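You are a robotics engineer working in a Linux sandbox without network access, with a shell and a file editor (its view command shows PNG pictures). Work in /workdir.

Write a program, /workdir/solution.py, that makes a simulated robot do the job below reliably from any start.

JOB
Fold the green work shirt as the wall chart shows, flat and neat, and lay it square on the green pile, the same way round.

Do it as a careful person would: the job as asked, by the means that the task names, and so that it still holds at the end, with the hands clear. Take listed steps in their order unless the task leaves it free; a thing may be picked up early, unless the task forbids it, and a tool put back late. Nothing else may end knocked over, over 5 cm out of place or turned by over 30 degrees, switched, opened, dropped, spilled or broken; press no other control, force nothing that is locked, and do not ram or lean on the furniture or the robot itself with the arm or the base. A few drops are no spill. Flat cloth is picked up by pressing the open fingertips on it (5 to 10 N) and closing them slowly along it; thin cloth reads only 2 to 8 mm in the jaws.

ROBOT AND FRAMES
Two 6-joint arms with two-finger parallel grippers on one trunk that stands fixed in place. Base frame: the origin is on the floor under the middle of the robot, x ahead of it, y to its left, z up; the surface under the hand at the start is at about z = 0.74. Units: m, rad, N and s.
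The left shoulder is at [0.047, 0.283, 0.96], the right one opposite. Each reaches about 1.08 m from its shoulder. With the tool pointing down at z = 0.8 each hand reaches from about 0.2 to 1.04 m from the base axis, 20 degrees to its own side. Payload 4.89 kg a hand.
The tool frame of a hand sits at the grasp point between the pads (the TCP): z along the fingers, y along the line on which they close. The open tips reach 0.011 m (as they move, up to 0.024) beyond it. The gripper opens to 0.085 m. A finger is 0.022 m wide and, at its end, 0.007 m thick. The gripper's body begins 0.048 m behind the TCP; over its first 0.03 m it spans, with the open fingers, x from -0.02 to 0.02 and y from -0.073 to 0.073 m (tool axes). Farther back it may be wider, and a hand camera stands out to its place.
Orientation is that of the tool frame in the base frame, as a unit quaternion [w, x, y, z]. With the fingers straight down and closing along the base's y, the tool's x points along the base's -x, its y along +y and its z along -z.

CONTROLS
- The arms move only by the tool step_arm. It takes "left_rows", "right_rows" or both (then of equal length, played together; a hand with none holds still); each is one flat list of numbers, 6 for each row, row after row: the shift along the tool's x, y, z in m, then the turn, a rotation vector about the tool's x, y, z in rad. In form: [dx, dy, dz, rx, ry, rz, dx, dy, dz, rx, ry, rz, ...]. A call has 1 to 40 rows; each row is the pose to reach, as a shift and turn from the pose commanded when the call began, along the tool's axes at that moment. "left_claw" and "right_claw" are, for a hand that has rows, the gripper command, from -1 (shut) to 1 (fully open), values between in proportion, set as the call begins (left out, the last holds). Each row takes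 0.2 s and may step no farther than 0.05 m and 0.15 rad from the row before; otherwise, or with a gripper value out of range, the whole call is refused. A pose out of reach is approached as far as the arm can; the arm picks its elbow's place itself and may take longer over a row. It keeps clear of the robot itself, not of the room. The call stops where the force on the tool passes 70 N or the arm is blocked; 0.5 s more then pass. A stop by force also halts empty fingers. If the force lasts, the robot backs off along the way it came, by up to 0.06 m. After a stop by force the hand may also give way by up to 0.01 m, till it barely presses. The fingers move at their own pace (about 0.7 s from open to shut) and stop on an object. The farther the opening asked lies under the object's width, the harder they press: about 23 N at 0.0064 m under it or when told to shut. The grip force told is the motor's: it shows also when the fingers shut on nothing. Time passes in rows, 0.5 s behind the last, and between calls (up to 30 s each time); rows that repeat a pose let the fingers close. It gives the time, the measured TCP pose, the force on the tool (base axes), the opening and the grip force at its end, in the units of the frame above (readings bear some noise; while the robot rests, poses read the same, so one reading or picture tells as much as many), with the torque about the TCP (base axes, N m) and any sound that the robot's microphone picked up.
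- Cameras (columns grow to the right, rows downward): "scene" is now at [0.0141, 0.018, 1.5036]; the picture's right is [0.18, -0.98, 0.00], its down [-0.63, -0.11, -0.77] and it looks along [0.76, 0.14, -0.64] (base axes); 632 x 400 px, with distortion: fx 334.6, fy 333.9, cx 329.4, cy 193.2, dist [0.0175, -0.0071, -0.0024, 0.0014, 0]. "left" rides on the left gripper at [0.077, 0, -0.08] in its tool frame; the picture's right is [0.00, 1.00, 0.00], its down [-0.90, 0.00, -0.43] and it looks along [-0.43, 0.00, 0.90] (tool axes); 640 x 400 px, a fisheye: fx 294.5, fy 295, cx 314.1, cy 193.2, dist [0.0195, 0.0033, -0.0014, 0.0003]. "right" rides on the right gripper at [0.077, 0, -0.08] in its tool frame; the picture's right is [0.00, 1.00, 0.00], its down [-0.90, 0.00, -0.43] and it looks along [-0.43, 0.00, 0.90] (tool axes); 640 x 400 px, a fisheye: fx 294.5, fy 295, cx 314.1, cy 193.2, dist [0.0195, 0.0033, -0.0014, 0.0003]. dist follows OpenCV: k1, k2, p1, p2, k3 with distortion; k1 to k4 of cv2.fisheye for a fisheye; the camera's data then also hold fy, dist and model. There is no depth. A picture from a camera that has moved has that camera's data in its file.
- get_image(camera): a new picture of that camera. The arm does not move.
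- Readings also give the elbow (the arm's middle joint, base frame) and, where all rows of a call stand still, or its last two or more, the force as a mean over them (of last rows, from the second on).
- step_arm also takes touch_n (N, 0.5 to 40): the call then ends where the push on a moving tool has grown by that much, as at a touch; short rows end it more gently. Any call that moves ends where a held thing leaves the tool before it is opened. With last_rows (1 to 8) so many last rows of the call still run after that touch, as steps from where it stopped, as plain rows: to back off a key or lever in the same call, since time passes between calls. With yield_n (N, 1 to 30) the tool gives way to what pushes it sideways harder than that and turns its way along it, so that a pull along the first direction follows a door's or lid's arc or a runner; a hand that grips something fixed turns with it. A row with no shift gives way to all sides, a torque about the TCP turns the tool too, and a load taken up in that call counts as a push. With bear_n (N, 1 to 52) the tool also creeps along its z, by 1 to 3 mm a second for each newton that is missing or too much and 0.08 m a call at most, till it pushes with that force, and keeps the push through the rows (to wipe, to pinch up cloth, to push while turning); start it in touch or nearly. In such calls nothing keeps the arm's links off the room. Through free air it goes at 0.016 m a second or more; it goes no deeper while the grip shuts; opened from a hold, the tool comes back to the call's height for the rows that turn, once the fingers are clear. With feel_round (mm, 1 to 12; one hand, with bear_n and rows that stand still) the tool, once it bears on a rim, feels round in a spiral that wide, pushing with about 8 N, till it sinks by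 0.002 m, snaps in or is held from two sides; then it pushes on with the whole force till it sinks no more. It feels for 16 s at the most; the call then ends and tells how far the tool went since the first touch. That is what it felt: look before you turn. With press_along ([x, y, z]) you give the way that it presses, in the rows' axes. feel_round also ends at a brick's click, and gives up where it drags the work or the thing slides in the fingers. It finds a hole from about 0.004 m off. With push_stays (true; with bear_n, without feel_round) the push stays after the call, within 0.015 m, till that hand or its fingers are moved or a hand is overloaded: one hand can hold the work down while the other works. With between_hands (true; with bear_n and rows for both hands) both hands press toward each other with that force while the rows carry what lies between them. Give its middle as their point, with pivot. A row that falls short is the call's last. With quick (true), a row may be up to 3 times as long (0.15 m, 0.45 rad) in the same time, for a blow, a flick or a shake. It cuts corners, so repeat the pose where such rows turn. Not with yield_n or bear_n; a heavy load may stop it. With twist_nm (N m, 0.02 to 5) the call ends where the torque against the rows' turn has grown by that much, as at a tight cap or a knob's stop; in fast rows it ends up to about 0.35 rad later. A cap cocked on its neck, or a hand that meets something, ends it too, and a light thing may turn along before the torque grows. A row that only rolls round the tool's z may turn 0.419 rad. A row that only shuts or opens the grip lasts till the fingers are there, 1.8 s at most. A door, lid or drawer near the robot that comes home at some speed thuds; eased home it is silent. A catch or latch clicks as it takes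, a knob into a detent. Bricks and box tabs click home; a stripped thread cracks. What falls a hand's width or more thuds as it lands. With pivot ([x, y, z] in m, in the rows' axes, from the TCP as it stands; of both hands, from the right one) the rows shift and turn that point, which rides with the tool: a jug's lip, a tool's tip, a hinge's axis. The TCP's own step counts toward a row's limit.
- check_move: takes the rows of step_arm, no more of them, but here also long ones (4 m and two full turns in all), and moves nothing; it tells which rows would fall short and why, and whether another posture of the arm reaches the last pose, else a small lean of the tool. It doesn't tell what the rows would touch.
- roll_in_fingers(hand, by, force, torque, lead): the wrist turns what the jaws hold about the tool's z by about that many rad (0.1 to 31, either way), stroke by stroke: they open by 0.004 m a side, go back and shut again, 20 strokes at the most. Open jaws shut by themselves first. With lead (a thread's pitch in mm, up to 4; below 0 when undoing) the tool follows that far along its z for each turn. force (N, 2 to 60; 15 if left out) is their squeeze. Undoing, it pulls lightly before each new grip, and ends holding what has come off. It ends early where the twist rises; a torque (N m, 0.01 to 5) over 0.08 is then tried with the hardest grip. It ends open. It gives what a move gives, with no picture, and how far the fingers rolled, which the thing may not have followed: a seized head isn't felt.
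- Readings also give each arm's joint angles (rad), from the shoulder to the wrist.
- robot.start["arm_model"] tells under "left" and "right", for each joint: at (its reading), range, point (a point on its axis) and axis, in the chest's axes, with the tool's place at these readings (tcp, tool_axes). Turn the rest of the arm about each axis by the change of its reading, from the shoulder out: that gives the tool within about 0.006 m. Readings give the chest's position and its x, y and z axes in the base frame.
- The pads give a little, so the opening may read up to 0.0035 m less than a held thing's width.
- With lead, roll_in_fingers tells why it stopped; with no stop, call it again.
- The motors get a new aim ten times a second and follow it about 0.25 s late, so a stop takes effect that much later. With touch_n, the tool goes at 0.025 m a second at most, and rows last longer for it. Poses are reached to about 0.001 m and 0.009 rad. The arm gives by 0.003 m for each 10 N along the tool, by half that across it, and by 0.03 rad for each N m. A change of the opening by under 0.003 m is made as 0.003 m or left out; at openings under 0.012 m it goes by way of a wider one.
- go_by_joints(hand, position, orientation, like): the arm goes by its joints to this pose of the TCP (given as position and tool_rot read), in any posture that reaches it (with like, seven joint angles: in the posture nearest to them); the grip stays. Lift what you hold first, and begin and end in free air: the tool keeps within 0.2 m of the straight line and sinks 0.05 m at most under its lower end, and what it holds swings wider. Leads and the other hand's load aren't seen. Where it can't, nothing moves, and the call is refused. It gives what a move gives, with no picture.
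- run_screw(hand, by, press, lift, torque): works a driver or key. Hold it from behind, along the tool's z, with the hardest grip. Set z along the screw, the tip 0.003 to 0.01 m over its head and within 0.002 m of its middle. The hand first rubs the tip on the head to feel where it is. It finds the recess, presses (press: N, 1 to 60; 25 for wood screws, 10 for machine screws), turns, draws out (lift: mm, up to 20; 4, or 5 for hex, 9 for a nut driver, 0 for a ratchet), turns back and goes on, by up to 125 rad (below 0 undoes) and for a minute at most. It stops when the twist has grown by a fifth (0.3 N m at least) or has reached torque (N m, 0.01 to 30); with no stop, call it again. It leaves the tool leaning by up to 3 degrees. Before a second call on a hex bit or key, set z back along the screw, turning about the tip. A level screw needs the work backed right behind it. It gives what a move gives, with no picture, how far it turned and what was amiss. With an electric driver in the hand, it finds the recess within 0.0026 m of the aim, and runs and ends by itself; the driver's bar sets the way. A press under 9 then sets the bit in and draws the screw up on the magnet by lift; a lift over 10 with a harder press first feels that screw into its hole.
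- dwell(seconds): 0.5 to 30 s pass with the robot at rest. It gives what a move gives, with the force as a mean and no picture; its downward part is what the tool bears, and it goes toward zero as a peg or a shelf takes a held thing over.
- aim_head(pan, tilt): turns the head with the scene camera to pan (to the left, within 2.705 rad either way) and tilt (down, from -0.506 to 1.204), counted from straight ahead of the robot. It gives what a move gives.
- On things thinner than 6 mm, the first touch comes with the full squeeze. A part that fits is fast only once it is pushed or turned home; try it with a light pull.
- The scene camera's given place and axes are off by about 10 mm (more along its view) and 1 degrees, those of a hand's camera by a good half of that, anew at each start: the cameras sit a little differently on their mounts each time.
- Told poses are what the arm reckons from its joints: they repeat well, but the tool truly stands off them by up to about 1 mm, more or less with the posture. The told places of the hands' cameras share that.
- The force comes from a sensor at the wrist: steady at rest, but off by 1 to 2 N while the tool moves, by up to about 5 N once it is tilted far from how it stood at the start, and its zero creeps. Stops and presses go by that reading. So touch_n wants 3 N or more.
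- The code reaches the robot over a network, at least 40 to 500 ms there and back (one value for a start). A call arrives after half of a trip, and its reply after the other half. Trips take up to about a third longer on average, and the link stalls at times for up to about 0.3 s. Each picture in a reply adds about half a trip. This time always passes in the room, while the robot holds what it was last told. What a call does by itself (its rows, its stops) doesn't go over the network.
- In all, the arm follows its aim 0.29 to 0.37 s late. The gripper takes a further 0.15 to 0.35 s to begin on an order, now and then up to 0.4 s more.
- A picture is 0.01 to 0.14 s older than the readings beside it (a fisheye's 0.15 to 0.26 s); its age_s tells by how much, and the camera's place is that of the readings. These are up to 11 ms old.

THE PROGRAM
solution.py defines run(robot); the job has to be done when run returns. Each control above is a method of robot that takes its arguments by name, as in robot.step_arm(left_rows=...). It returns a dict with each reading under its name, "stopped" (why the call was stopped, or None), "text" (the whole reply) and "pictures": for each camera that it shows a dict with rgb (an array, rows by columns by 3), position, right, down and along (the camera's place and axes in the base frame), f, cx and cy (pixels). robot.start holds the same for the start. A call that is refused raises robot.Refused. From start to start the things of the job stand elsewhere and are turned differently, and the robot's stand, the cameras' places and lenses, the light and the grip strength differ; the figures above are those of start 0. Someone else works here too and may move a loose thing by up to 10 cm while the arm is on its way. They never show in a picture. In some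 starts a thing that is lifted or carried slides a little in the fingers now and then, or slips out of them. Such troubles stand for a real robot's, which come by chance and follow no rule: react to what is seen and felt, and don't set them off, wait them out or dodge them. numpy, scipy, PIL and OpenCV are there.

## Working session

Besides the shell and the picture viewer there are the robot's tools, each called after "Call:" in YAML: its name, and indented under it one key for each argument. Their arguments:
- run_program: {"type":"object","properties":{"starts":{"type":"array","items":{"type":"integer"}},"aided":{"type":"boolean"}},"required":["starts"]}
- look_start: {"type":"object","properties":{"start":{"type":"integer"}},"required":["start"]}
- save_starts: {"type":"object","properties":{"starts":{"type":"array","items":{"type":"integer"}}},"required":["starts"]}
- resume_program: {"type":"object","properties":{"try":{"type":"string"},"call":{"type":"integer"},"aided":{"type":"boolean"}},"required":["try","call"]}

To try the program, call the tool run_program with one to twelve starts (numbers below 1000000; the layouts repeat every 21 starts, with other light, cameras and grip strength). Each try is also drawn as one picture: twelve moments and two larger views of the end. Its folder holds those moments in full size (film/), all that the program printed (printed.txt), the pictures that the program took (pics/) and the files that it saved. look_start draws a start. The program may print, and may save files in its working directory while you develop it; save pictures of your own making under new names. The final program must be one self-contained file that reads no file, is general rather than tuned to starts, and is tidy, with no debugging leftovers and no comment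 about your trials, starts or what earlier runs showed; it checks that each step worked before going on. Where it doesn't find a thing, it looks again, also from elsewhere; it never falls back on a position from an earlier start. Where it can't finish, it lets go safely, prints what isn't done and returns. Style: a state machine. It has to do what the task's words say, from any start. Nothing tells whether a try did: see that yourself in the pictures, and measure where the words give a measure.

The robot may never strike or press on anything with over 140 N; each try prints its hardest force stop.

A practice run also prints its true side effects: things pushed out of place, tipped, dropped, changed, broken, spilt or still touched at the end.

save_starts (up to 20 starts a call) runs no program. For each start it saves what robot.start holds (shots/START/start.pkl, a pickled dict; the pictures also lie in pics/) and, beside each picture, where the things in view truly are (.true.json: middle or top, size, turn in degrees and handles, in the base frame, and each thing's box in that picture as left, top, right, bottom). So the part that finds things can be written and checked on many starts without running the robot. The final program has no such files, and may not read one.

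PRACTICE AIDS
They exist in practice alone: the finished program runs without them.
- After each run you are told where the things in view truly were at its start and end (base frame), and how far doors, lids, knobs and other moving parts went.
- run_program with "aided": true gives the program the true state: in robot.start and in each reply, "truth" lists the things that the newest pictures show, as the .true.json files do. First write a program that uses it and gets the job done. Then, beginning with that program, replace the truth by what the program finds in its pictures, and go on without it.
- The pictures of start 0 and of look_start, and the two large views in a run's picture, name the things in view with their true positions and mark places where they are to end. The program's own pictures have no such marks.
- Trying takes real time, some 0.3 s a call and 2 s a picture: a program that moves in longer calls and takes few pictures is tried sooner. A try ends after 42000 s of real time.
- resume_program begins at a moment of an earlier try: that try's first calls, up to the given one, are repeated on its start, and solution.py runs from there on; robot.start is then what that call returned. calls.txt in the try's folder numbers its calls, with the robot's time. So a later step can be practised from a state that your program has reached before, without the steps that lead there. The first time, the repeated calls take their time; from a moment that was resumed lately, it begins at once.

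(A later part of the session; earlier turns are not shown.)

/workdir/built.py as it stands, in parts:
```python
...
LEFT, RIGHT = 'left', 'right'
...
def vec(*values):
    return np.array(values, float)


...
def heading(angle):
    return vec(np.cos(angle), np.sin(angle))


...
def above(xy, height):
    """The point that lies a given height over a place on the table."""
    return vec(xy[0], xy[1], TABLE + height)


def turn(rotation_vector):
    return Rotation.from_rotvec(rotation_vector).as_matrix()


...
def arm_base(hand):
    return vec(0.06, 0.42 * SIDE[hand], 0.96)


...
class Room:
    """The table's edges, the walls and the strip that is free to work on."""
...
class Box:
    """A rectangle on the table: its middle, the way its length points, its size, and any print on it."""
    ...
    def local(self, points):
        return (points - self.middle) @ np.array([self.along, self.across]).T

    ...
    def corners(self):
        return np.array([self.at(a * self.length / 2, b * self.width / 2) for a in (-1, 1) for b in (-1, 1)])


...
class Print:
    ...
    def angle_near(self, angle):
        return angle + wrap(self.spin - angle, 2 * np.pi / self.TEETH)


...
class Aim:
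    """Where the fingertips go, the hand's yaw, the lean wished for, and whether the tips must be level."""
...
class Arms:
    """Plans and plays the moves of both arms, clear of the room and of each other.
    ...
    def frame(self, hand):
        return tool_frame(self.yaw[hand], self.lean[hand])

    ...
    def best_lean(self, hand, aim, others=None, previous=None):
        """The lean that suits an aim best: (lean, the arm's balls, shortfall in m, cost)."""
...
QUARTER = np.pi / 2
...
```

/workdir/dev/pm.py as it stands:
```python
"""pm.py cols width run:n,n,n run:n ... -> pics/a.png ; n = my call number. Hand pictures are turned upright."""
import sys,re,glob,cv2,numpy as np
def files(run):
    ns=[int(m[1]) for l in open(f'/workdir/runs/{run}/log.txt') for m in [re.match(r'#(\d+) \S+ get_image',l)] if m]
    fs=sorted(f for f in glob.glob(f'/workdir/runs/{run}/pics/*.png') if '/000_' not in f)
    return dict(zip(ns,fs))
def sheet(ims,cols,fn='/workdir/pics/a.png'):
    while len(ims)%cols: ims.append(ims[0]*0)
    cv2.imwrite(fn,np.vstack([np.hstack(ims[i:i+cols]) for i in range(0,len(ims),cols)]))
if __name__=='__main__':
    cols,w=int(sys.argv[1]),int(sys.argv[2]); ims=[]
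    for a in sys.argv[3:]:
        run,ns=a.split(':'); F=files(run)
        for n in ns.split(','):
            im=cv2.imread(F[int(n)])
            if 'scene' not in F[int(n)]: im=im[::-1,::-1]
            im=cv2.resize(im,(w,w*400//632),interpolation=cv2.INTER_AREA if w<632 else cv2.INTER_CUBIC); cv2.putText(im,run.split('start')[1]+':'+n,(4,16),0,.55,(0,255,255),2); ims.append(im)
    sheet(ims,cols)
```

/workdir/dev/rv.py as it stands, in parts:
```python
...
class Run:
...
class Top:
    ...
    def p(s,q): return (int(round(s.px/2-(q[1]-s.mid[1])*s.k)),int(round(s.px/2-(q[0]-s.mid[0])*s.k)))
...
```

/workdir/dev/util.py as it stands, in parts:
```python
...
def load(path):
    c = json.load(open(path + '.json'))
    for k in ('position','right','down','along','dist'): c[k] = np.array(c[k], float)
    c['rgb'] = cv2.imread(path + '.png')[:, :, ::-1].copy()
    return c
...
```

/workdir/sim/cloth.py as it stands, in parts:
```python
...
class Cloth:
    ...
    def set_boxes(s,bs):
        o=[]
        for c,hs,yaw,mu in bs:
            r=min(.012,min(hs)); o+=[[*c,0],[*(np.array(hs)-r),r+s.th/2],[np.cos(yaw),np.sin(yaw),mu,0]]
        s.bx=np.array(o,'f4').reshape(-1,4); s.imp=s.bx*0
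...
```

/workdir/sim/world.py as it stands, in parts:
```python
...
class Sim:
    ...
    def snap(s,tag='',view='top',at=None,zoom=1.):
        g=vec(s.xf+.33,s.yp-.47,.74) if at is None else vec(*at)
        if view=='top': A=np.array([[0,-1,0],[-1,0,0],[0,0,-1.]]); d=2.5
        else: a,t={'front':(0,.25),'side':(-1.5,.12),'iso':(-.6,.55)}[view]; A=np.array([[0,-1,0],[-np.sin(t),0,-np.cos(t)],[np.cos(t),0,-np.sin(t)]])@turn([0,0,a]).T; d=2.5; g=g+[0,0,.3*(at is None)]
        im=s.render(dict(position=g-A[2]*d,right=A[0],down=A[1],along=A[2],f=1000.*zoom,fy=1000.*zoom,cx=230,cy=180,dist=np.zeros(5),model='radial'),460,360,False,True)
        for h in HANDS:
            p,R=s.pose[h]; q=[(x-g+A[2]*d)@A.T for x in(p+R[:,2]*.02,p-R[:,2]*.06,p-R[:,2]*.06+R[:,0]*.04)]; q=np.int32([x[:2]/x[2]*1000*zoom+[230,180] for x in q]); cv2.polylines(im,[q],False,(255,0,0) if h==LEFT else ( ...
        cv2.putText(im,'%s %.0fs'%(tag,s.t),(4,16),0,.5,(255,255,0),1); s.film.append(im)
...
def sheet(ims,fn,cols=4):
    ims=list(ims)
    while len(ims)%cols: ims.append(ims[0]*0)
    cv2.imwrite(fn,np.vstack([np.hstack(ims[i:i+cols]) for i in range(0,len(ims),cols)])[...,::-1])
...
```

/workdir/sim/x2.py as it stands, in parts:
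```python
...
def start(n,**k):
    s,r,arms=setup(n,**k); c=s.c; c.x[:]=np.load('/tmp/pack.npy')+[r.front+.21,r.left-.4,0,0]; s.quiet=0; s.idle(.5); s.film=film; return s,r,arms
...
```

View /workdir/pics/a.png

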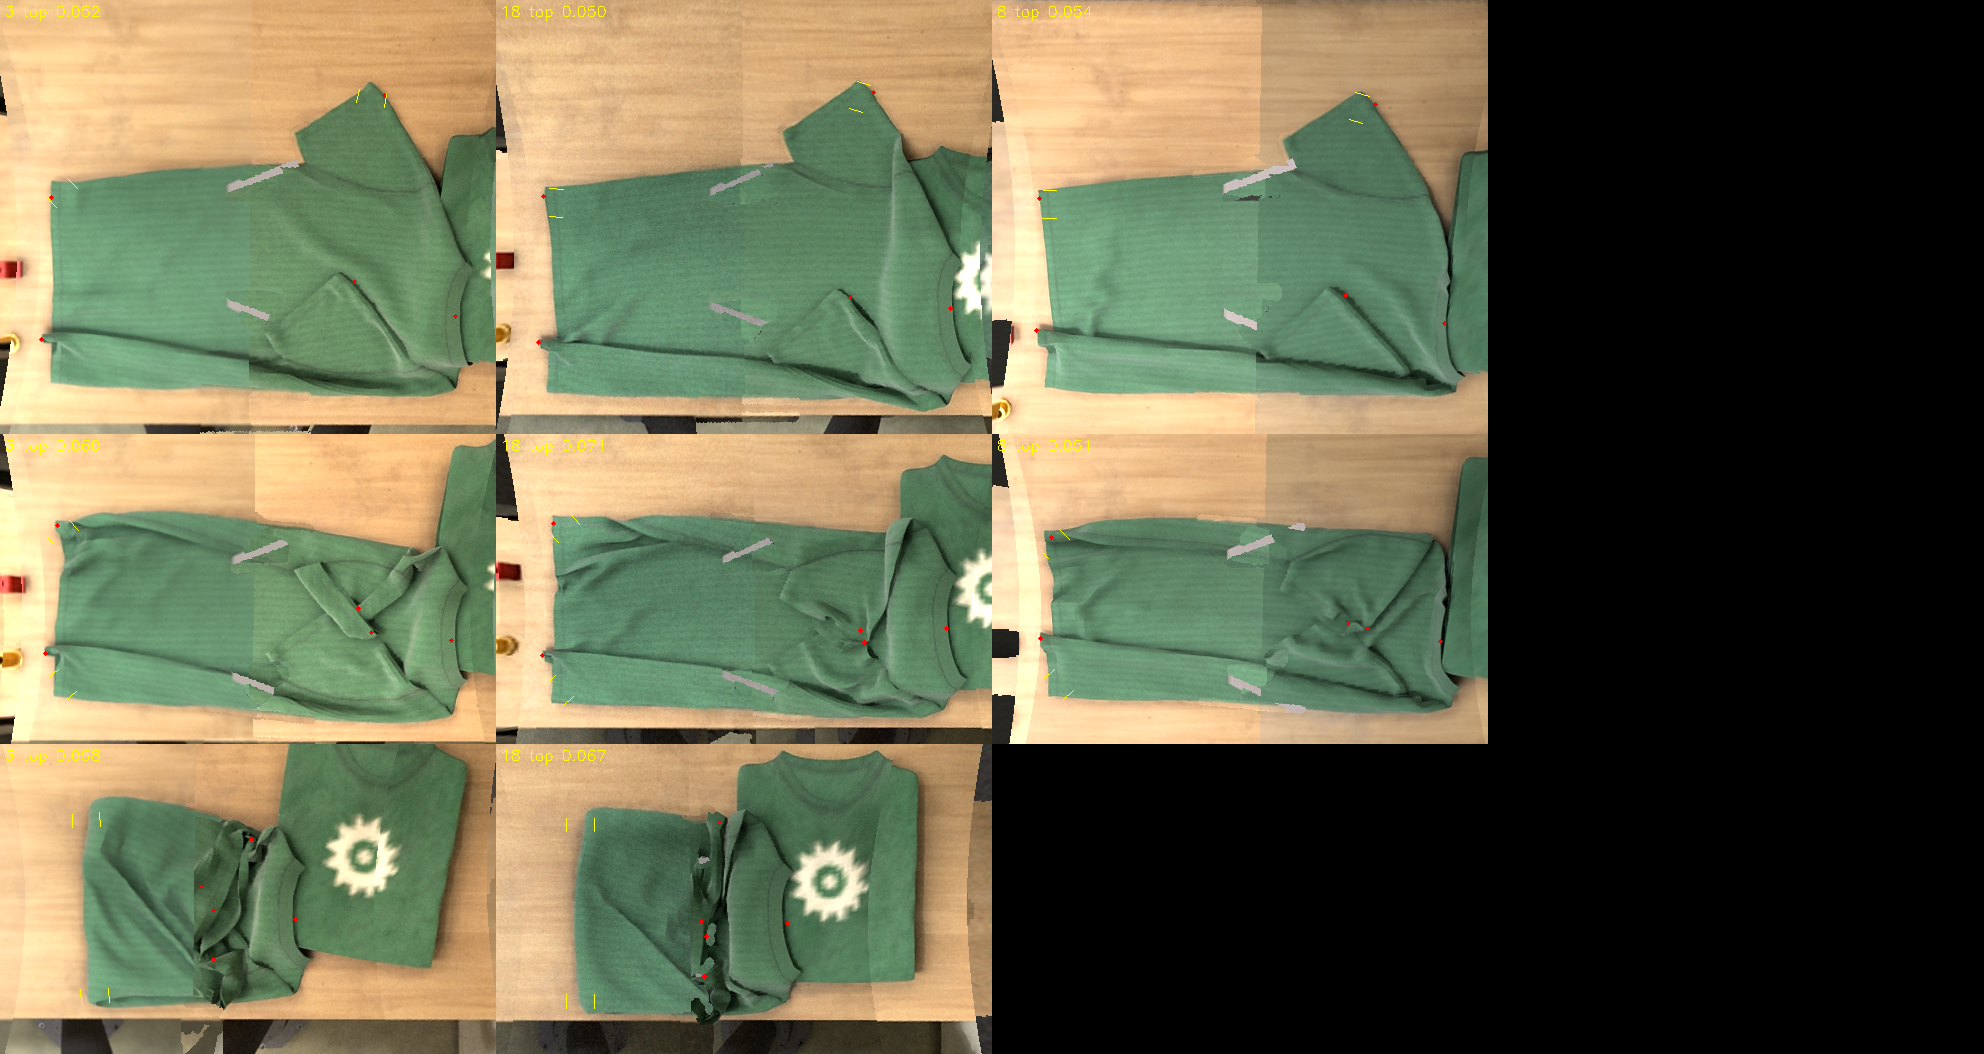

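```bash
cd /workdir && cat sim/cloth.py; sed -n 1,172p sim/kern.py; ls runs/007_start3; grep -h "'top_z'" runs/007_start*/log.txt | head -3
```

```text
import numpy as np, cv2
from scipy.spatial import Delaunay
from kern import *
HALF=np.array([[.2375,0],[.2375,.40375],[.283,.375],[.36,.495],[.2375,.595],[.085,.648],[.072,.665],[.04,.652]])
OUT=np.vstack([HALF,(HALF*[-1,1])[::-1]])
def mesh(h):
    P=[]
    for a,b in zip(OUT,np.roll(OUT,-1,0)):
        n=max(1,round(np.linalg.norm(b-a)/h)); P+=[a+(b-a)*k/n for k in range(n)]
    c=(OUT*1000).astype('f4'); hx=.475/round(.475/h)
    for j,y in enumerate(np.arange(0,.7,h)):
        for x in np.arange(-40,40)*hx-.2375:
            if cv2.pointPolygonTest(c,(x*1000,y*1000),True)>h*480: P.append([x,y])
    P=np.array(P); ij=np.round(P/h).astype(int); Q=P.copy(); Q[:,0]+=1e-3*h*np.where(ij[:,1]%2,1,-1)*0; Q[:,1]+=0
    from scipy.spatial import ConvexHull
    H=ConvexHull(np.c_[P,(P**2).sum(1)-1e-3*h*h*((ij.sum(1)%2)==0)],qhull_options='Qt'); T=H.simplices[H.equations[:,2]<-1e-6].copy()
    u,v=P[T[:,1]]-P[T[:,0]],P[T[:,2]]-P[T[:,0]]; ar=u[:,0]*v[:,1]-u[:,1]*v[:,0]
    k=np.array([cv2.pointPolygonTest(c,tuple(P[t].mean(0)*1000),True)>.5 for t in T])&(abs(ar)>1e-6)
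    T=T[k]; T[ar[k]<0]=T[ar[k]<0][:,::-1]
    return P,T
def f4(a): return np.ascontiguousarray(np.c_[a,np.zeros((len(a),4-a.shape[1]))],'f4')
class Cloth:
    def __init__(s,h=.02375*2/3,Lb=.02,mu=.5,th=.0036,dt=.000667,damp=1.5):
        s.uv,T=mesh(h); s.T=np.ascontiguousarray(T,'i4'); s.n=n=len(s.uv); s.h=h; s.mu=mu; s.th=th; s.dt=dt; s.damp=damp
        s.r=f4(s.uv); s.x=s.r.copy(); s.p=s.x.copy(); s.v=s.x*0; s.w=np.ones(n,'f4'); rg=np.random.RandomState(0)
        ed={}
        for t in T:
            for k in range(3): ed.setdefault(tuple(sorted((t[k],t[k-1]))),[]).append(t[k-2])
        E=list(ed); rg.shuffle(E); s.E=np.array(E,'i4'); s.L=np.linalg.norm(s.uv[s.E[:,0]]-s.uv[s.E[:,1]],axis=1).astype('f4')
        cot=lambda u,v:(u@v)/abs(u[0]*v[1]-u[1]*v[0]); B=[];K=[];A=[]; U=s.uv; av=cv2.contourArea(OUT.astype('f4'))/n
        for a,b in E:
            if len(ed[a,b])==2:
                c,d=ed[a,b]; e=U[b]-U[a]; c1,c2,c3,c4=cot(e,U[c]-U[a]),cot(e,U[d]-U[a]),cot(-e,U[c]-U[b]),cot(-e,U[d]-U[b])
                k=np.array([c3+c4,c1+c2,-c1-c3,-c2-c4]); ar=(e@e)/2*(1/(c1+c3)+1/(c2+c4))
                B.append([a,b,c,d]); K.append(k); A.append(1/(k@k+av*ar/(9.81*Lb**3*dt*dt)))
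        s.B=np.array(B,'i4'); s.Bk=np.array(K,'f4'); s.Ba=np.array(A,'f4')
        s.head=np.zeros(32768,'i4'); s.nxt=np.zeros(n,'i4'); s.pr=np.zeros(400000,'i4'); s.ci=np.zeros(800000,'i4'); s.cv=np.zeros((400000,4),'f4')
        s.set_boxes([]); s.near=h*1.05
    def set_boxes(s,bs):
        o=[]
        for c,hs,yaw,mu in bs:
            r=min(.012,min(hs)); o+=[[*c,0],[*(np.array(hs)-r),r+s.th/2],[np.cos(yaw),np.sin(yaw),mu,0]]
        s.bx=np.array(o,'f4').reshape(-1,4); s.imp=s.bx*0
    def frame(s):
        m=broad(s.x,s.r,s.n,s.T,s.T.size,s.head,s.nxt,s.pr,399990,s.th+.007,s.near**2,s.w); ns=round(.004/s.dt)
        for k in range(5):
            s.nc=narrow(s.x,s.w,s.T,s.pr,m,s.ci,s.cv,s.th+.0025)
            steps(ns,s.x,s.p,s.v,s.w,s.n,s.E,s.L,len(s.E),s.B,s.Bk,s.Ba,len(s.B),s.ci,s.cv,s.nc,s.bx,len(s.bx),s.dt,1-s.damp*s.dt,s.th,s.mu,s.imp)
        s.m=m
    def at(s,a,l): return int(np.argmin(np.hypot(s.uv[:,0]-a,s.uv[:,1]-l)))
if __name__=='__main__':
    import time
    c=Cloth(); print(c.n,len(c.T)); c.x[:,2]=.745; c.set_boxes([([0,0,.64],[2,2,.1],0,.5)]); k=c.at(0,.53); c.w[k]=0
    for vz,T in ((.3,2.5),(0,2),(-.15,4.8),(0,2)):
        c.v[k]=[0,0,vz,0]; t=time.time()
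        for _ in range(round(T/.02)): c.frame()
        print((time.time()-t)/T,c.m//2,c.nc//2,c.x.min(0),c.x.max(0),abs(c.v).max(),abs(c.v).mean())
from jit import *
@jit
def broad(x:V,r:V,n:i,T:I,nt:i,head:I,nxt:I,out:I,cap:i,mar:f,near:f,w:F):
    for k in range(32768): head[k]=-1
    for k in range(n):
        c=x[k]*40.0
        h=(int(X(c))&31)*1024+(int(Y(c))&31)*32+(int(Z(c))&31)
        nxt[k]=head[h]
        head[h]=k
    m=0
    for t in range(0,nt,3):
        a=x[T[t]]
        b=x[T[t+1]]
        c=x[T[t+2]]
        ce=(a+b+c)*0.333333
        rc=(r[T[t]]+r[T[t+1]]+r[T[t+2]])*0.333333
        R2=sqrt(max(max(dot(a-ce,a-ce),dot(b-ce,b-ce)),dot(c-ce,c-ce)))+mar*0.45
        R2=R2*R2
        N=cross(b-a,c-a)
        N=N/sqrt(dot(N,N)+1e-20)
        lo=(min(min(a,b),c)-mar)*40.0
        hi=(max(max(a,b),c)+mar)*40.0
        y0=int(Y(lo))
        y1=int(Y(hi))+1
        z0=int(Z(lo))
        z1=int(Z(hi))+1
        if y1-y0>6 or z1-z0>6: continue
        for ix in range(int(X(lo)),int(X(hi))+1):
            for iy in range(y0,y1):
                for iz in range(z0,z1):
                    k=head[(ix&31)*1024+(iy&31)*32+(iz&31)]
                    while k>=0:
                        d=x[k]-ce
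                        s=dot(d,N)
                        if abs(s)<mar and dot(d,d)-s*s<R2:
                            d=r[k]-rc
                            if dot(d,d)>near and m<cap:
                                out[m]=k
                                out[m+1]=t
                                m+=2
                        k=nxt[k]
    return m
@jit
def narrow(x:V,w:F,T:I,pr:I,m:i,ci:I,cv:V,rad:f):
    o=0
    for k in range(0,m,2):
        t=pr[k+1]
        a=x[T[t]]
        e=x[T[t+1]]-a
        g=x[T[t+2]]-a
        p=x[pr[k]]-a
        ee=dot(e,e)
        eg=dot(e,g)
        gg=dot(g,g)
        pe=dot(p,e)
        pg=dot(p,g)
        dn=1.0/(ee*gg-eg*eg+1e-14)
        u=(gg*pe-eg*pg)*dn
        v=(ee*pg-eg*pe)*dn
        if u<-0.22 or v<-0.22 or u+v>1.22: continue
        if u<0.0:
            u=0.0
            v=min(max(pg/gg,0.0),1.0)
        elif v<0.0:
            v=0.0
            u=min(max(pe/ee,0.0),1.0)
        elif u+v>1.0:
            v=min(max((pg-pe-eg+ee)/(ee+gg-eg-eg),0.0),1.0)
            u=1.0-v
        p=p-e*u-g*v
        dn=sqrt(dot(p,p))
        if dn<rad and dn>1e-6:
            ee=1.0-u-v
            gg=w[pr[k]]+ee*ee*w[T[t]]+u*u*w[T[t+1]]+v*v*w[T[t+2]]
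            if gg>0.05:
                ci[o*2]=pr[k]
                ci[o*2+1]=T[t]
                ci[o*2+2]=T[t+1]
                ci[o*2+3]=T[t+2]
                cv[o]=p/dn
                cv[o+1]=vec(ee,u,v,1.0/gg)
                o+=2
    return o
@jit
def steps(ns:i,x:V,p:V,vel:V,w:F,n:i,E:I,L:F,ne:i,B:I,Bk:V,Ba:F,nb:i,ci:I,cv:V,nc:i,bx:V,nbx:i,dt:f,damp:f,th:f,mu:f,imp:V):
    G=vec(0.0,0.0,-9.81*dt)
    for it in range(ns):
        for k in range(n):
            p[k]=x[k]
            if w[k]>0.0: vel[k]=vel[k]*damp+G
            x[k]=x[k]+vel[k]*dt
        for k in range(nb):
            a=B[k*4]
            b=B[k*4+1]
            c=B[k*4+2]
            d=B[k*4+3]
            K=Bk[k]
            o=x[a]
            s=(Y(K)*(x[b]-o)+Z(K)*(x[c]-o)+W(K)*(x[d]-o))*Ba[k]
            x[a]=o-s*X(K)*w[a]
            x[b]=x[b]-s*Y(K)*w[b]
            x[c]=x[c]-s*Z(K)*w[c]
            x[d]=x[d]-s*W(K)*w[d]
        for k in range(ne):
            a=E[k*2]
            b=E[k*2+1]
            s=x[a]-x[b]
            o=1.0-L[k]/sqrt(dot(s,s)+1e-14)
            s=s*max(o,o*0.25)/(w[a]+w[b]+1e-6)
            x[a]=x[a]-s*w[a]
            x[b]=x[b]+s*w[b]
        for k in range(0,nc,2):
            a=ci[k*2]
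            b=ci[k*2+1]
            c=ci[k*2+2]
            d=ci[k*2+3]
            K=cv[k+1]
            N=cv[k]
            s=x[a]-X(K)*x[b]-Y(K)*x[c]-Z(K)*x[d]
            o=th-dot(s,N)
            if o>0.0:
                o=min(o,0.0002)
                s=s-(p[a]-X(K)*p[b]-Y(K)*p[c]-Z(K)*p[d])
                s=s-N*dot(s,N)
                s=(N*o-s*min(mu*o/sqrt(dot(s,s)+1e-18),1.0))*W(K)
                x[a]=x[a]+s*w[a]
                x[b]=x[b]-s*X(K)*w[b]
                x[c]=x[c]-s*Y(K)*w[c]
                x[d]=x[d]-s*Z(K)*w[d]
        for j in range(0,nbx,3):
            K=bx[j+1]
            G2=bx[j+2]
            for k in range(n):
                s=x[k]-bx[j]
                if Z(s)>Z(K)+W(K): continue
                s=vec(X(s)*X(G2)+Y(s)*Y(G2),Y(s)*X(G2)-X(s)*Y(G2),Z(s))
                s=s-max(min(s,K),-K)
                o=sqrt(dot(s,s)+1e-14)
                if o<W(K) and w[k]>0.0:
                    N=vec(X(s)*X(G2)-Y(s)*Y(G2),Y(s)*X(G2)+X(s)*Y(G2),Z(s))/o
                    o=min(W(K)-o,0.001)
                    s=x[k]-p[k]
                    s=s-N*dot(s,N)
                    s=N*o-s*min(Z(G2)*o/sqrt(dot(s,s)+1e-18),1.0)
                    x[k]=x[k]+s
                    imp[j]=imp[j]+s
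        for k in range(n):
            if w[k]>0.0: vel[k]=(x[k]-p[k])/dt
    return 0
@jit
def raster(P:V,A:V,T:I,nt:i,zb:F,out:V,wd:i,ht:i):
    for t in range(0,nt,3):
        a=P[T[t]]
        b=P[T[t+1]]
        c=P[T[t+2]]
        lo=min(min(a,b),c)
        hi=max(max(a,b),c)
        if Z(lo)<0.0: continue
        ar=Z(cross(b-a,c-a))
        if abs(ar)<1e-6: continue
        for y in range(int(max(Y(lo),0.0)),int(min(Y(hi)+1.0,float(ht)))):
            for x in range(int(max(X(lo),0.0)),int(min(X(hi)+1.0,float(wd)))):
                q=vec(float(x),float(y),0.0)-a
                u=Z(cross(q,c-a))/ar
                v=Z(cross(b-a,q))/ar
                if u>=0.0 and v>=0.0 and u+v<=1.0:
                    z=Z(a+(b-a)*u+(c-a)*v)
                    if z<zb[y*wd+x]:
                        zb[y*wd+x]=z
                        q=A[T[t]]*(1.0-u-v)+A[T[t+1]]*u+A[T[t+2]]*v
                        out[y*wd+x]=vec(X(q),Y(q),Z(q),W(q)*ar/abs(ar))
    return 0
calls.txt
film
film.png
log.txt
pics
printed.txt
solution.py
     T {'name': 'green work shirt', 'centre': [0.707, 0.034, 0.781], 'corners': [[0.561, 0.04, 0.752], [0.721, -0.079, 0.769], [0.844, 0.068, 0.742], [0.695, 0.154, 0.751]], 'top_z': 0.881, 'own_corners': [[0.564, 0.043, 0.742], [0.702, 0.052, 0.741], [0.642, -0.062, 0.743], [0.62, 0.093, 0.741]], 'lies_open': 0.13, 'neck': [0.844, 0.06, 0.749]}
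     T {'name': 'green work shirt', 'centre': [0.707, 0.034, 0.781], 'corners': [[0.561, 0.04, 0.752], [0.721, -0.079, 0.769], [0.844, 0.068, 0.742], [0.695, 0.154, 0.751]], 'top_z': 0.881, 'own_corners': [[0.564, 0.043, 0.742], [0.702, 0.052, 0.741], [0.642, -0.062, 0.743], [0.62, 0.093, 0.741]], 'lies_open': 0.13, 'neck': [0.844, 0.06, 0.749]}
     T {'name': 'green work shirt', 'centre': [0.709, 0.034, 0.779], 'corners': [[0.563, 0.042, 0.742], [0.721, -0.079, 0.769], [0.845, 0.066, 0.742], [0.695, 0.154, 0.751]], 'top_z': 0.879, 'own_corners': [[0.565, 0.053, 0.741], [0.702, 0.052, 0.741], [0.642, -0.062, 0.743], [0.62, 0.093, 0.741]], 'lies_open': 0.13, 'neck': [0.844, 0.059, 0.748]}
```

```bash
cd /workdir/dev && python hang.py 007 3,18,4,20,12,1,0,19 2>&1 | cut -c1-230
```

```text
007_start3 81 own (right,fwd,up) [[-0.076, -0.001, -0.286], [0.07, -0.044, -0.285], [0.203, -0.054, -0.327], [-0.053, -0.006, -0.253], [-0.067, 0.053, -0.379]]
007_start18 81 own (right,fwd,up) [[-0.101, 0.009, -0.298], [0.095, -0.039, -0.303], [0.125, -0.022, -0.324], [-0.04, 0.013, -0.279], [-0.031, 0.032, -0.393]]
007_start4 85 own (right,fwd,up) [[-0.114, -0.024, -0.318], [0.19, -0.085, -0.264], [0.104, -0.032, -0.276], [-0.053, -0.002, -0.294], [-0.015, 0.011, -0.38]]
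007_start20 82 own (right,fwd,up) [[-0.113, -0.03, -0.248], [0.158, -0.056, -0.285], [0.058, -0.023, -0.273], [-0.095, -0.027, -0.253], [-0.017, -0.02, -0.352]]
007_start12 82 own (right,fwd,up) [[-0.101, -0.014, -0.308], [0.196, -0.072, -0.275], [0.114, -0.043, -0.304], [-0.048, 0.04, -0.275], [-0.023, 0.049, -0.378]]
007_start1 83 own (right,fwd,up) [[-0.077, -0.002, -0.294], [0.128, -0.071, -0.302], [0.055, -0.003, -0.289], [-0.045, -0.001, -0.242], [-0.033, 0.042, -0.366]]
007_start0 85 own (right,fwd,up) [[-0.104, 0.001, -0.294], [0.16, -0.068, -0.304], [0.147, -0.002, -0.306], [-0.044, 0.011, -0.243], [-0.044, 0.051, -0.36]]
Traceback (most recent call last):
  File "/workdir/dev/hang.py", line 26, in <module>
    R=Run(f'{sys.argv[1]}_start{s}'); ns=[n for n in R.pics('turn_over') if 'scene' in R.F[n]]; ims.append(upright(R,ns[-2]))
                                                                                                                     ~~^^^^
IndexError: list index out of range
```

```bash
cd /workdir/dev && python hang.py 007 3,18,4,20,12,1,0 >/dev/null && echo ok
```

```text
ok
```

View /workdir/pics/a.png

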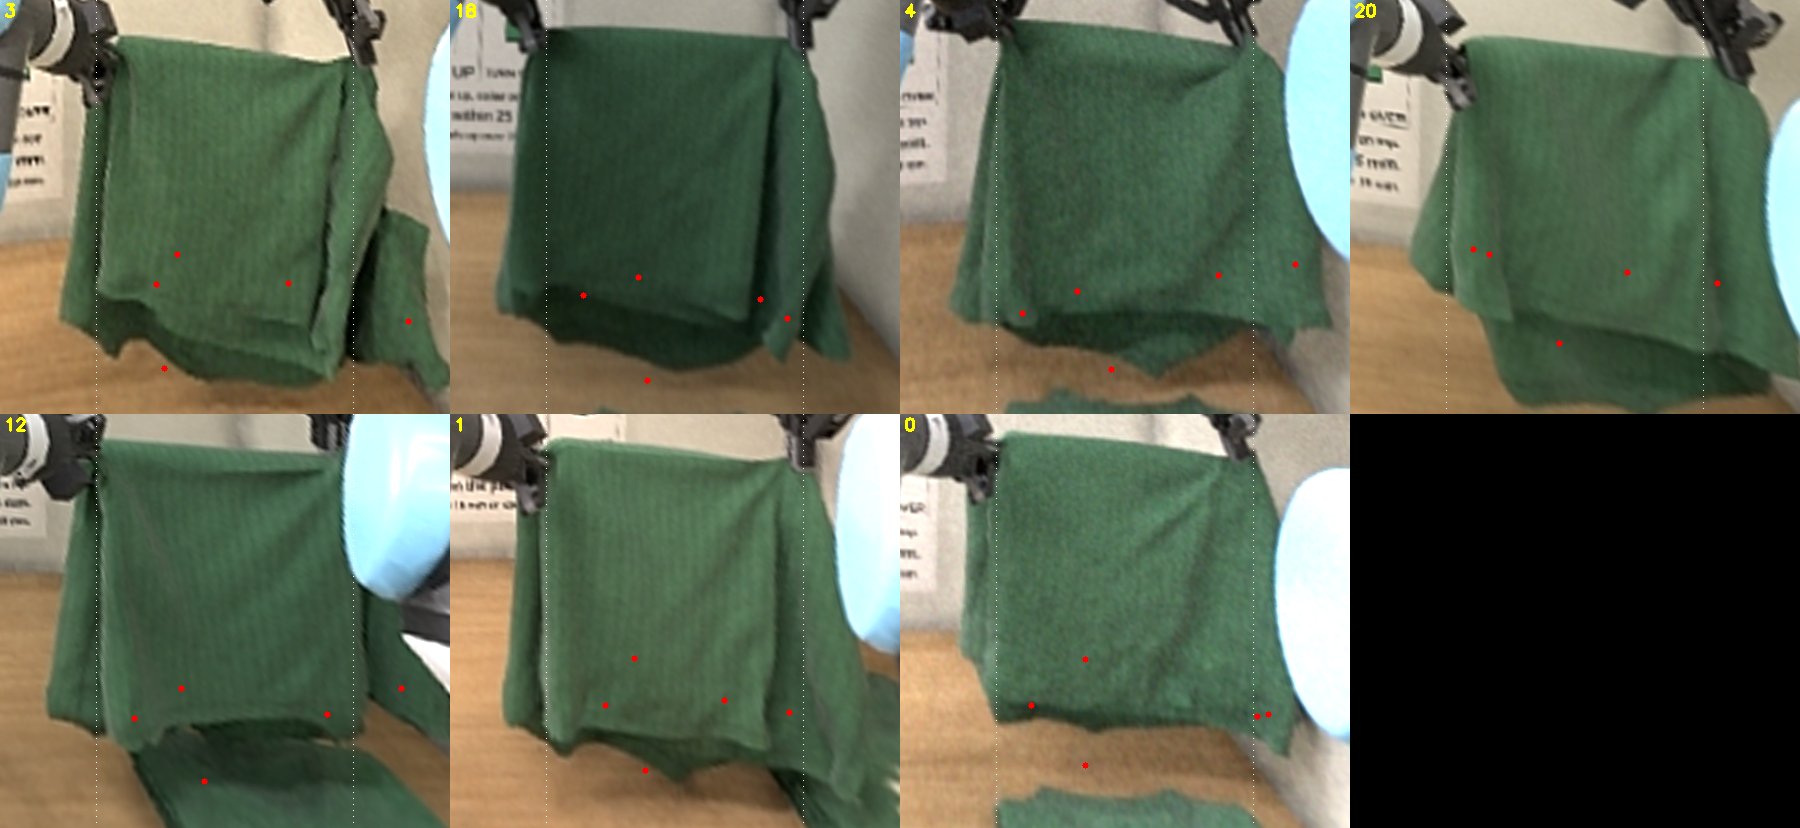

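```bash
cd /workdir/sim && cat > x5.py <<'EOF'
import sys,pickle
from world import *
def packet(c,W,vf=.312):
    u,v=c.uv.T.astype(float); x=u.copy(); z=np.zeros_like(u)
    for sg,r in((-1,.003),(1,.005)):
        a=W/2-r; d=sg*u-a; k=d>0; t=np.minimum(d[k]/r,np.pi)
        x[k]=sg*(a+r*np.sin(t)-np.maximum(d[k]-np.pi*r,0)); z[k]=r*(1-np.cos(t))
    R=.014; d=vf+R-v; k=d>0; t=np.minimum(d[k]/(R-.003),np.pi); y=v.copy(); zz=z.copy()
    y[k]=vf+R-(R-z[k])*np.sin(t)+np.maximum(d[k]-np.pi*(R-.003),0); zz[k]=R-(R-z[k])*np.cos(t)
    c.x[:,:3]=np.c_[y,x,zz+.743]; c.p[:]=c.x; c.v[:]=0
def go(s,W=.27,shear=True,Lb=.014,roll=0.,slack=0.):
    S=Sim(10,par=dict(h=.0158,Lb=Lb)); c=S.c; c.set_boxes([([0,0,.64],[2,2,.1],0,.5)]); S.pilemesh=[]
    if not shear:
        d=abs(c.uv[c.E[:,0]]-c.uv[c.E[:,1]]); k=~((abs(d[:,0]-c.h)<.001)&(abs(d[:,1]-c.h)<.001))|(np.random.RandomState(0).rand(len(d))<.15); c.E=np.ascontiguousarray(c.E[k]); c.L=np.ascontiguousarray(c.L[k])
    packet(c,W); c.damp=20
    for _ in range(25): c.frame()
    c.damp=3; e=c.x[:,0].min(); G=[]
    for sg in(-1,1):
        o=vec(e+.003,sg*(W/2-s),.75); k=np.where((abs(c.x[:,1]-o[1])<.012)&(c.x[:,0]<e+.022))[0]; c.w[k]=0; G.append((k,o,c.x[k,:3]-o,sg))
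    path=[(0,0,0,0),(1.,.03,.12,.9),(2.,.25,.42,1.57),(3.,.3,.42,1.57),(4.,.3,.42,1.57),(4.5,.35,.33,1.57),(6.,.56,.17,2.),(7.,.68,.02,2.8),(7.3,.68,.02,2.8)]; P=np.array(path)
    for t in np.arange(.02,7.3,.02):
        dx,dz,a=[np.interp(t,P[:,0],P[:,i]) for i in(1,2,3)]; q=np.interp(t,[1,3,5,7],[0,1,1,0])
        for k,o,l,sg in G:
            l=l*[1,1,np.interp(t,[0,.5],[1,.6])]
            c.v[k,:3]=(o+[dx,-sg*slack*q/2,dz]+l@(turn([-sg*roll*q,0,0])@turn([0,a,0])).T-c.x[k,:3])/.02
        c.frame()
        if abs(t-4)<.01: x=c.x[:,:3]; S.snap('s %.3f sh %d'%(s,shear),'front',at=(x.max(0)+x.min(0))/2,zoom=1.7)
    c.w[:]=1
    for _ in range(40): c.frame()
    x=c.x[:,:3]; S.snap('roll %.1f'%roll,at=(x.max(0)+x.min(0))/2,zoom=1.9)
    print(s,shear,roll,[round(float(np.ptp(x[abs(c.uv[:,1]-y)<.02,1])),3) for y in(.02,.15,.31,.4,.5,.6)],'len %.3f top %.3f'%(np.ptp(x[:,0]),x[:,2].max()-.74),flush=True)
    return S.film
if __name__=='__main__':
    F=[]
    for a in eval(sys.argv[1]): F+=go(**a)
    pickle.dump(F,open(sys.argv[2],'wb'))
EOF
(timeout 500 python x5.py "[dict(s=s) for s in(.022,.045,.07,.09)]" /tmp/f1 & timeout 500 python x5.py "[dict(s=s,shear=False) for s in(.022,.045,.07,.09)]" /tmp/f2; wait) && python -c "
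from world import *
sheet(pickle.load(open('/tmp/f1','rb'))+pickle.load(open('/tmp/f2','rb')),'/workdir/pics/a.png',4)" && echo done
```

```text
0.022 True 0.0 [0.255, 0.286, 0.276, 0.259, 0.265, 0.274] len 0.343 top 0.044
0.022 False 0.0 [0.277, 0.271, 0.273, 0.284, 0.289, 0.302] len 0.353 top 0.036
0.045 True 0.0 [0.262, 0.255, 0.276, 0.26, 0.253, 0.248] len 0.347 top 0.043
0.045 False 0.0 [0.274, 0.279, 0.263, 0.276, 0.285, 0.287] len 0.351 top 0.042
0.07 False 0.0 [0.225, 0.252, 0.265, 0.256, 0.266, 0.243] len 0.348 top 0.033
0.07 True 0.0 [0.268, 0.28, 0.267, 0.261, 0.26, 0.259] len 0.361 top 0.039
0.09 False 0.0 [0.209, 0.228, 0.26, 0.238, 0.248, 0.222] len 0.363 top 0.036
0.09 True 0.0 [0.19, 0.222, 0.263, 0.246, 0.236, 0.224] len 0.340 top 0.067
done
```

View /workdir/pics/a.png

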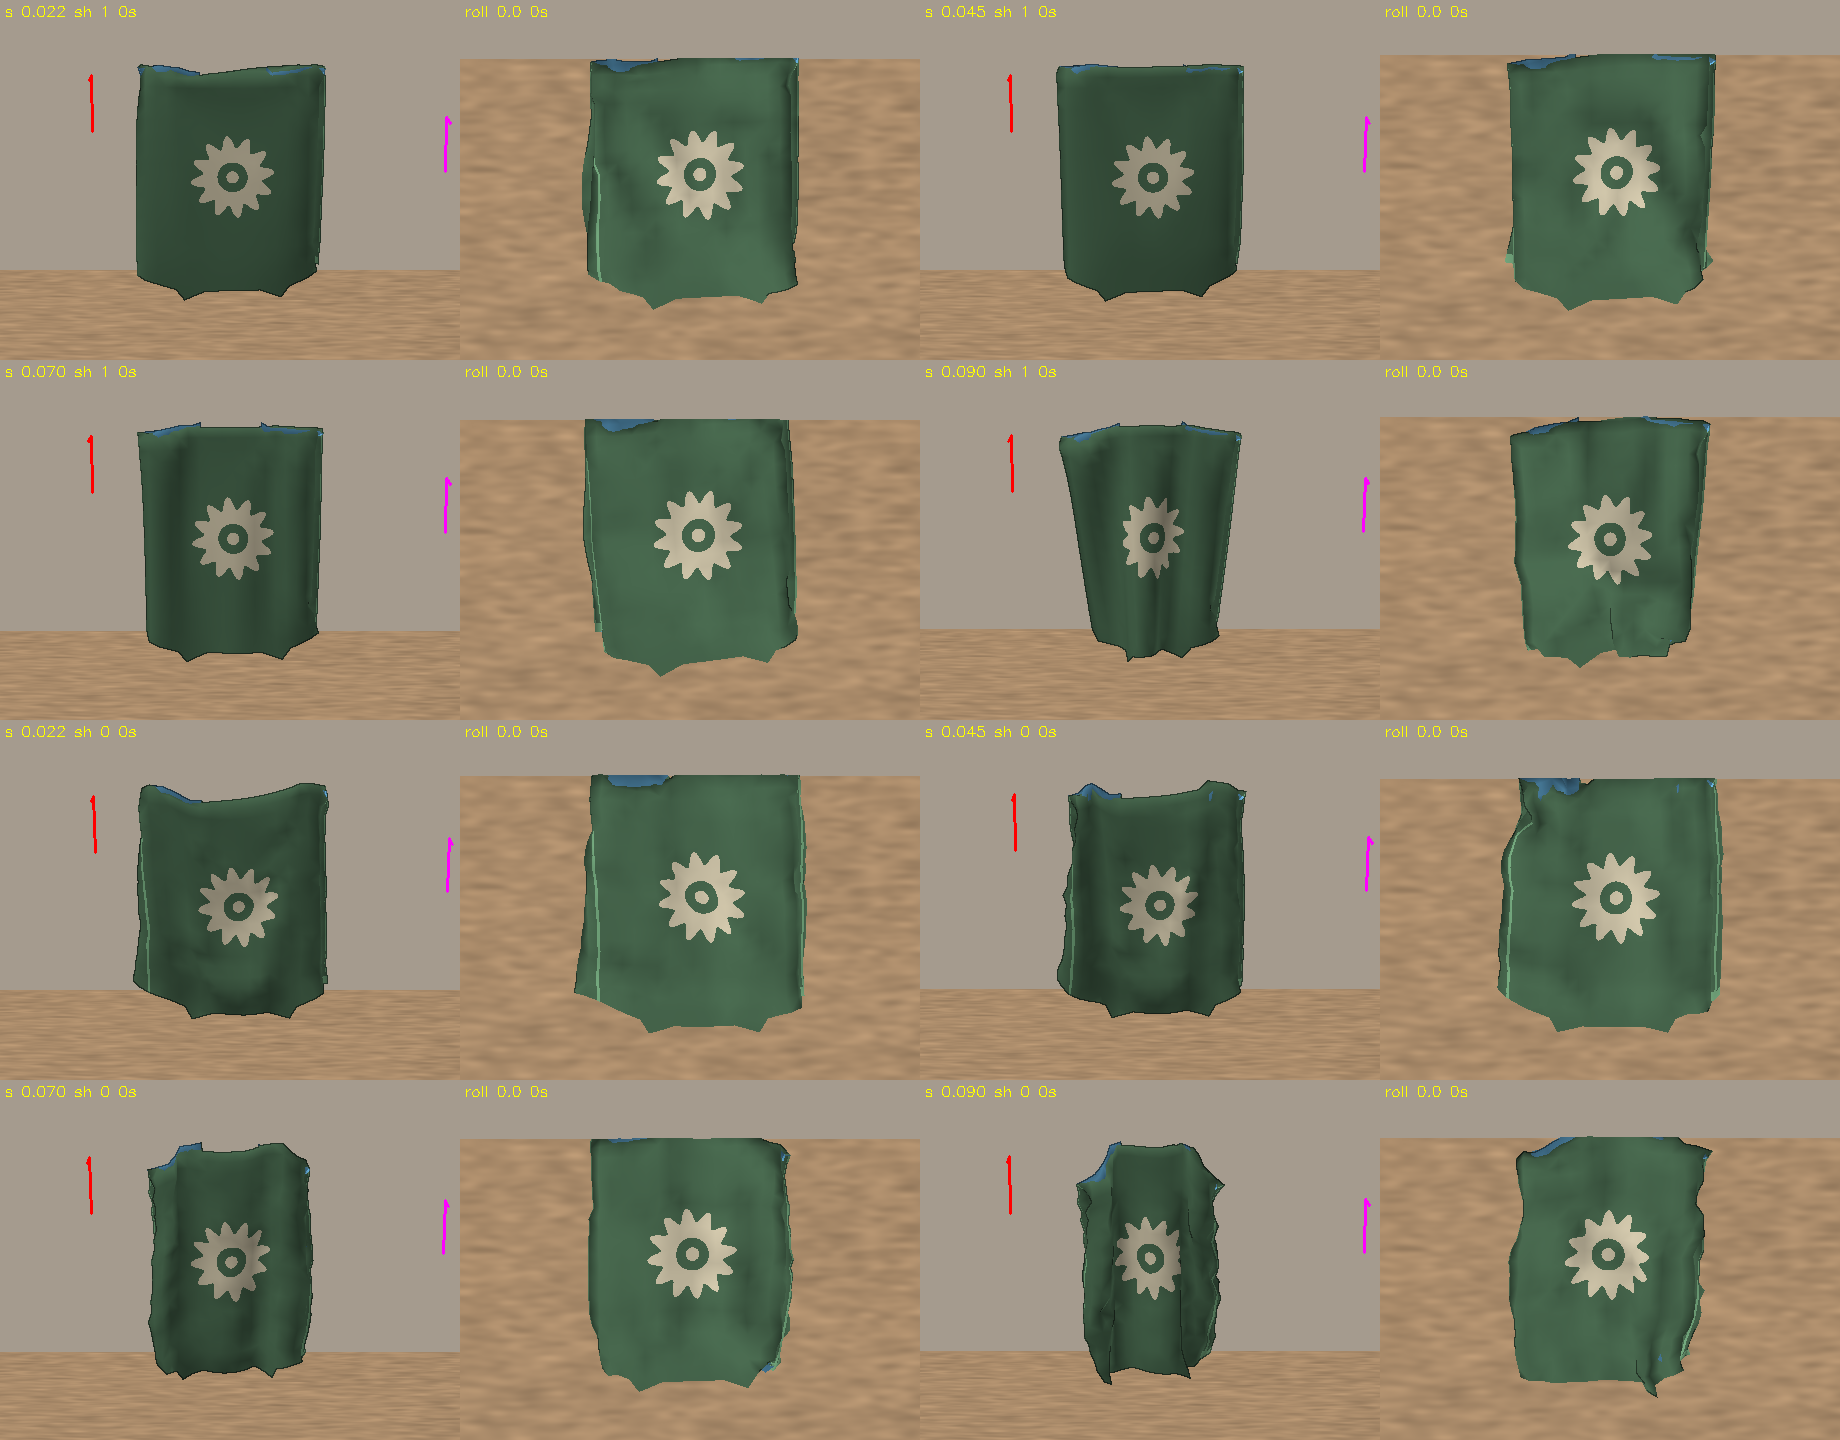

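```bash
cd /workdir/dev && cat > t.py <<'EOF'
from rv import *
for run in sorted(glob.glob('/workdir/runs/007_*'),key=lambda d:int(d.split('start')[1])):
    R=Run(run.split('/')[-1]); p=R.room.pile; T=sorted([t for t in R.piles if 'folded' in t['name']],key=lambda t:-t['centre'][2])
    if not T: print(R.run,'no truth'); continue
    t=T[0]; a=np.radians(t['yaw']+90); B=Box(t['centre'][:2],a,0,0)
    print(R.run,'z',t['centre'][2],'mid',B.local(p.middle).round(3),'gear',B.local(p.gear.middle).round(3),'ang %.1f spin %.1f'%(np.degrees(p.angle-a),np.degrees(p.gear.angle_near(a)-a)),'len %.3f h %.3f'%(p.length,p.gear.height),
      'lower',[(B.local(vec(*u['centre'][:2])).round(3).tolist(),round(u['yaw']-t['yaw'],1)) for u in T[1:]],'wall gap %.3f'%(p.corners()[:,1].min()-R.room.wall+.02),'left %.3f front %.3f'%(R.room.left,R.room.front))
class Rb: start=__import__('pickle').load(open('/workdir/shots/0/start.pkl','rb'))
A=Arms(Rb,Room())
for sp in np.arange(.9,1.17,.03):
    P=arm_base(LEFT)[:2]+sp*heading(-.8)
    print('%.2f'%sp,[(A.best_lean(LEFT,Aim(above(P,h),y))[0].round(2).tolist(),round(A.best_lean(LEFT,Aim(above(P,h),y))[2],3)) for h in(.46,.05) for y in(-QUARTER,)])
EOF
python t.py; grep -h "folded green" /workdir/runs/007_start18/log.txt | head -3
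```

```text
007_start0 z 0.769 mid [-0.005 -0.001] gear [-0.028 -0.001] ang -0.7 spin -9.3 len 0.338 h 0.034 lower [] wall gap 0.061 left 0.434 front 0.345
007_start1 no truth
007_start3 z 0.769 mid [-0.004 -0.003] gear [-0.027 -0.002] ang -1.5 spin -9.1 len 0.341 h 0.034 lower [([0.015, 0.005], -2.0)] wall gap 0.103 left 0.386 front 0.295
007_start4 z 0.769 mid [-0.006  0.001] gear [-0.029  0.001] ang -0.3 spin -9.5 len 0.345 h 0.034 lower [([0.016, 0.004], -2.0)] wall gap 0.071 left 0.439 front 0.245
007_start5 z 0.769 mid [-0.004 -0.002] gear [-0.027 -0.002] ang 0.0 spin -9.0 len 0.350 h 0.034 lower [([0.017, 0.004], -2.0)] wall gap 0.170 left 0.386 front 0.195
007_start8 z 0.769 mid [-0.003  0.001] gear [-0.026  0.001] ang -1.0 spin -9.9 len 0.346 h 0.034 lower [([0.016, 0.001], -3.0)] wall gap 0.069 left 0.386 front 0.195
007_start12 z 0.769 mid [-0.004 -0.001] gear [-0.025 -0.001] ang -0.3 spin -9.8 len 0.345 h 0.034 lower [([0.017, 0.002], -3.0)] wall gap 0.117 left 0.187 front 0.295
007_start13 z 0.769 mid [-0.008  0.   ] gear [-0.029  0.   ] ang -0.1 spin -9.5 len 0.347 h 0.036 lower [([0.016, 0.011], -2.0)] wall gap 0.060 left 0.385 front 0.295
007_start17 z 0.769 mid [-0.005 -0.002] gear [-0.028 -0.001] ang -1.1 spin -10.1 len 0.351 h 0.034 lower [] wall gap 0.049 left 0.385 front 0.195
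007_start18 z 0.769 mid [-0.006  0.   ] gear [-0.028  0.   ] ang -0.1 spin -8.9 len 0.343 h 0.038 lower [([0.017, 0.002], -2.0)] wall gap 0.172 left 0.435 front 0.345
007_start19 z 0.769 mid [-0.006 -0.001] gear [-0.028 -0.001] ang -0.7 spin -9.4 len 0.345 h 0.036 lower [([0.015, 0.01], -2.0)] wall gap 0.061 left 0.334 front 0.345
007_start20 z 0.769 mid [-0.004  0.001] gear [-0.026  0.002] ang -1.3 spin -9.6 len 0.348 h 0.036 lower [([0.015, 0.011], -3.0)] wall gap 0.065 left 0.334 front 0.245
0.90 [([0.3, -0.52], np.float64(0.0)), ([0.12, 0.0], np.float64(0.0))]
0.93 [([0.42, -0.42], np.float64(0.0)), ([0.15, -0.19], np.float64(0.0))]
0.96 [([0.45, -0.56], np.float64(0.0)), ([0.06, -0.35], np.float64(0.0))]
0.99 [([0.56, -0.62], np.float64(0.0)), ([0.15, -0.46], np.float64(0.0))]
1.02 [([0.71, -0.65], np.float64(0.0)), ([0.42, -0.42], np.float64(0.0))]
1.05 [([0.85, -0.85], np.float64(0.0)), ([0.45, -0.56], np.float64(0.0))]
1.08 [([1.02, -1.02], np.float64(0.019)), ([0.58, -0.77], np.float64(0.0))]
1.11 [([1.02, -1.02], np.float64(0.108)), ([0.73, -0.79], np.float64(0.069))]
1.14 [([1.02, -1.02], np.float64(0.197)), ([0.73, -0.79], np.float64(0.159))]
     T {'name': 'folded green shirt', 'centre': [0.599, -0.332, 0.769], 'size': [0.286, 0.372, 0.02], 'yaw': -91.0, 'tilt': 0, 'foot_top_z': [0.76, 0.779]}
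     T {'name': 'folded green shirt', 'centre': [0.616, -0.33, 0.749], 'size': [0.286, 0.372, 0.02], 'yaw': -93.0, 'tilt': 0, 'foot_top_z': [0.736, 0.762]}
```

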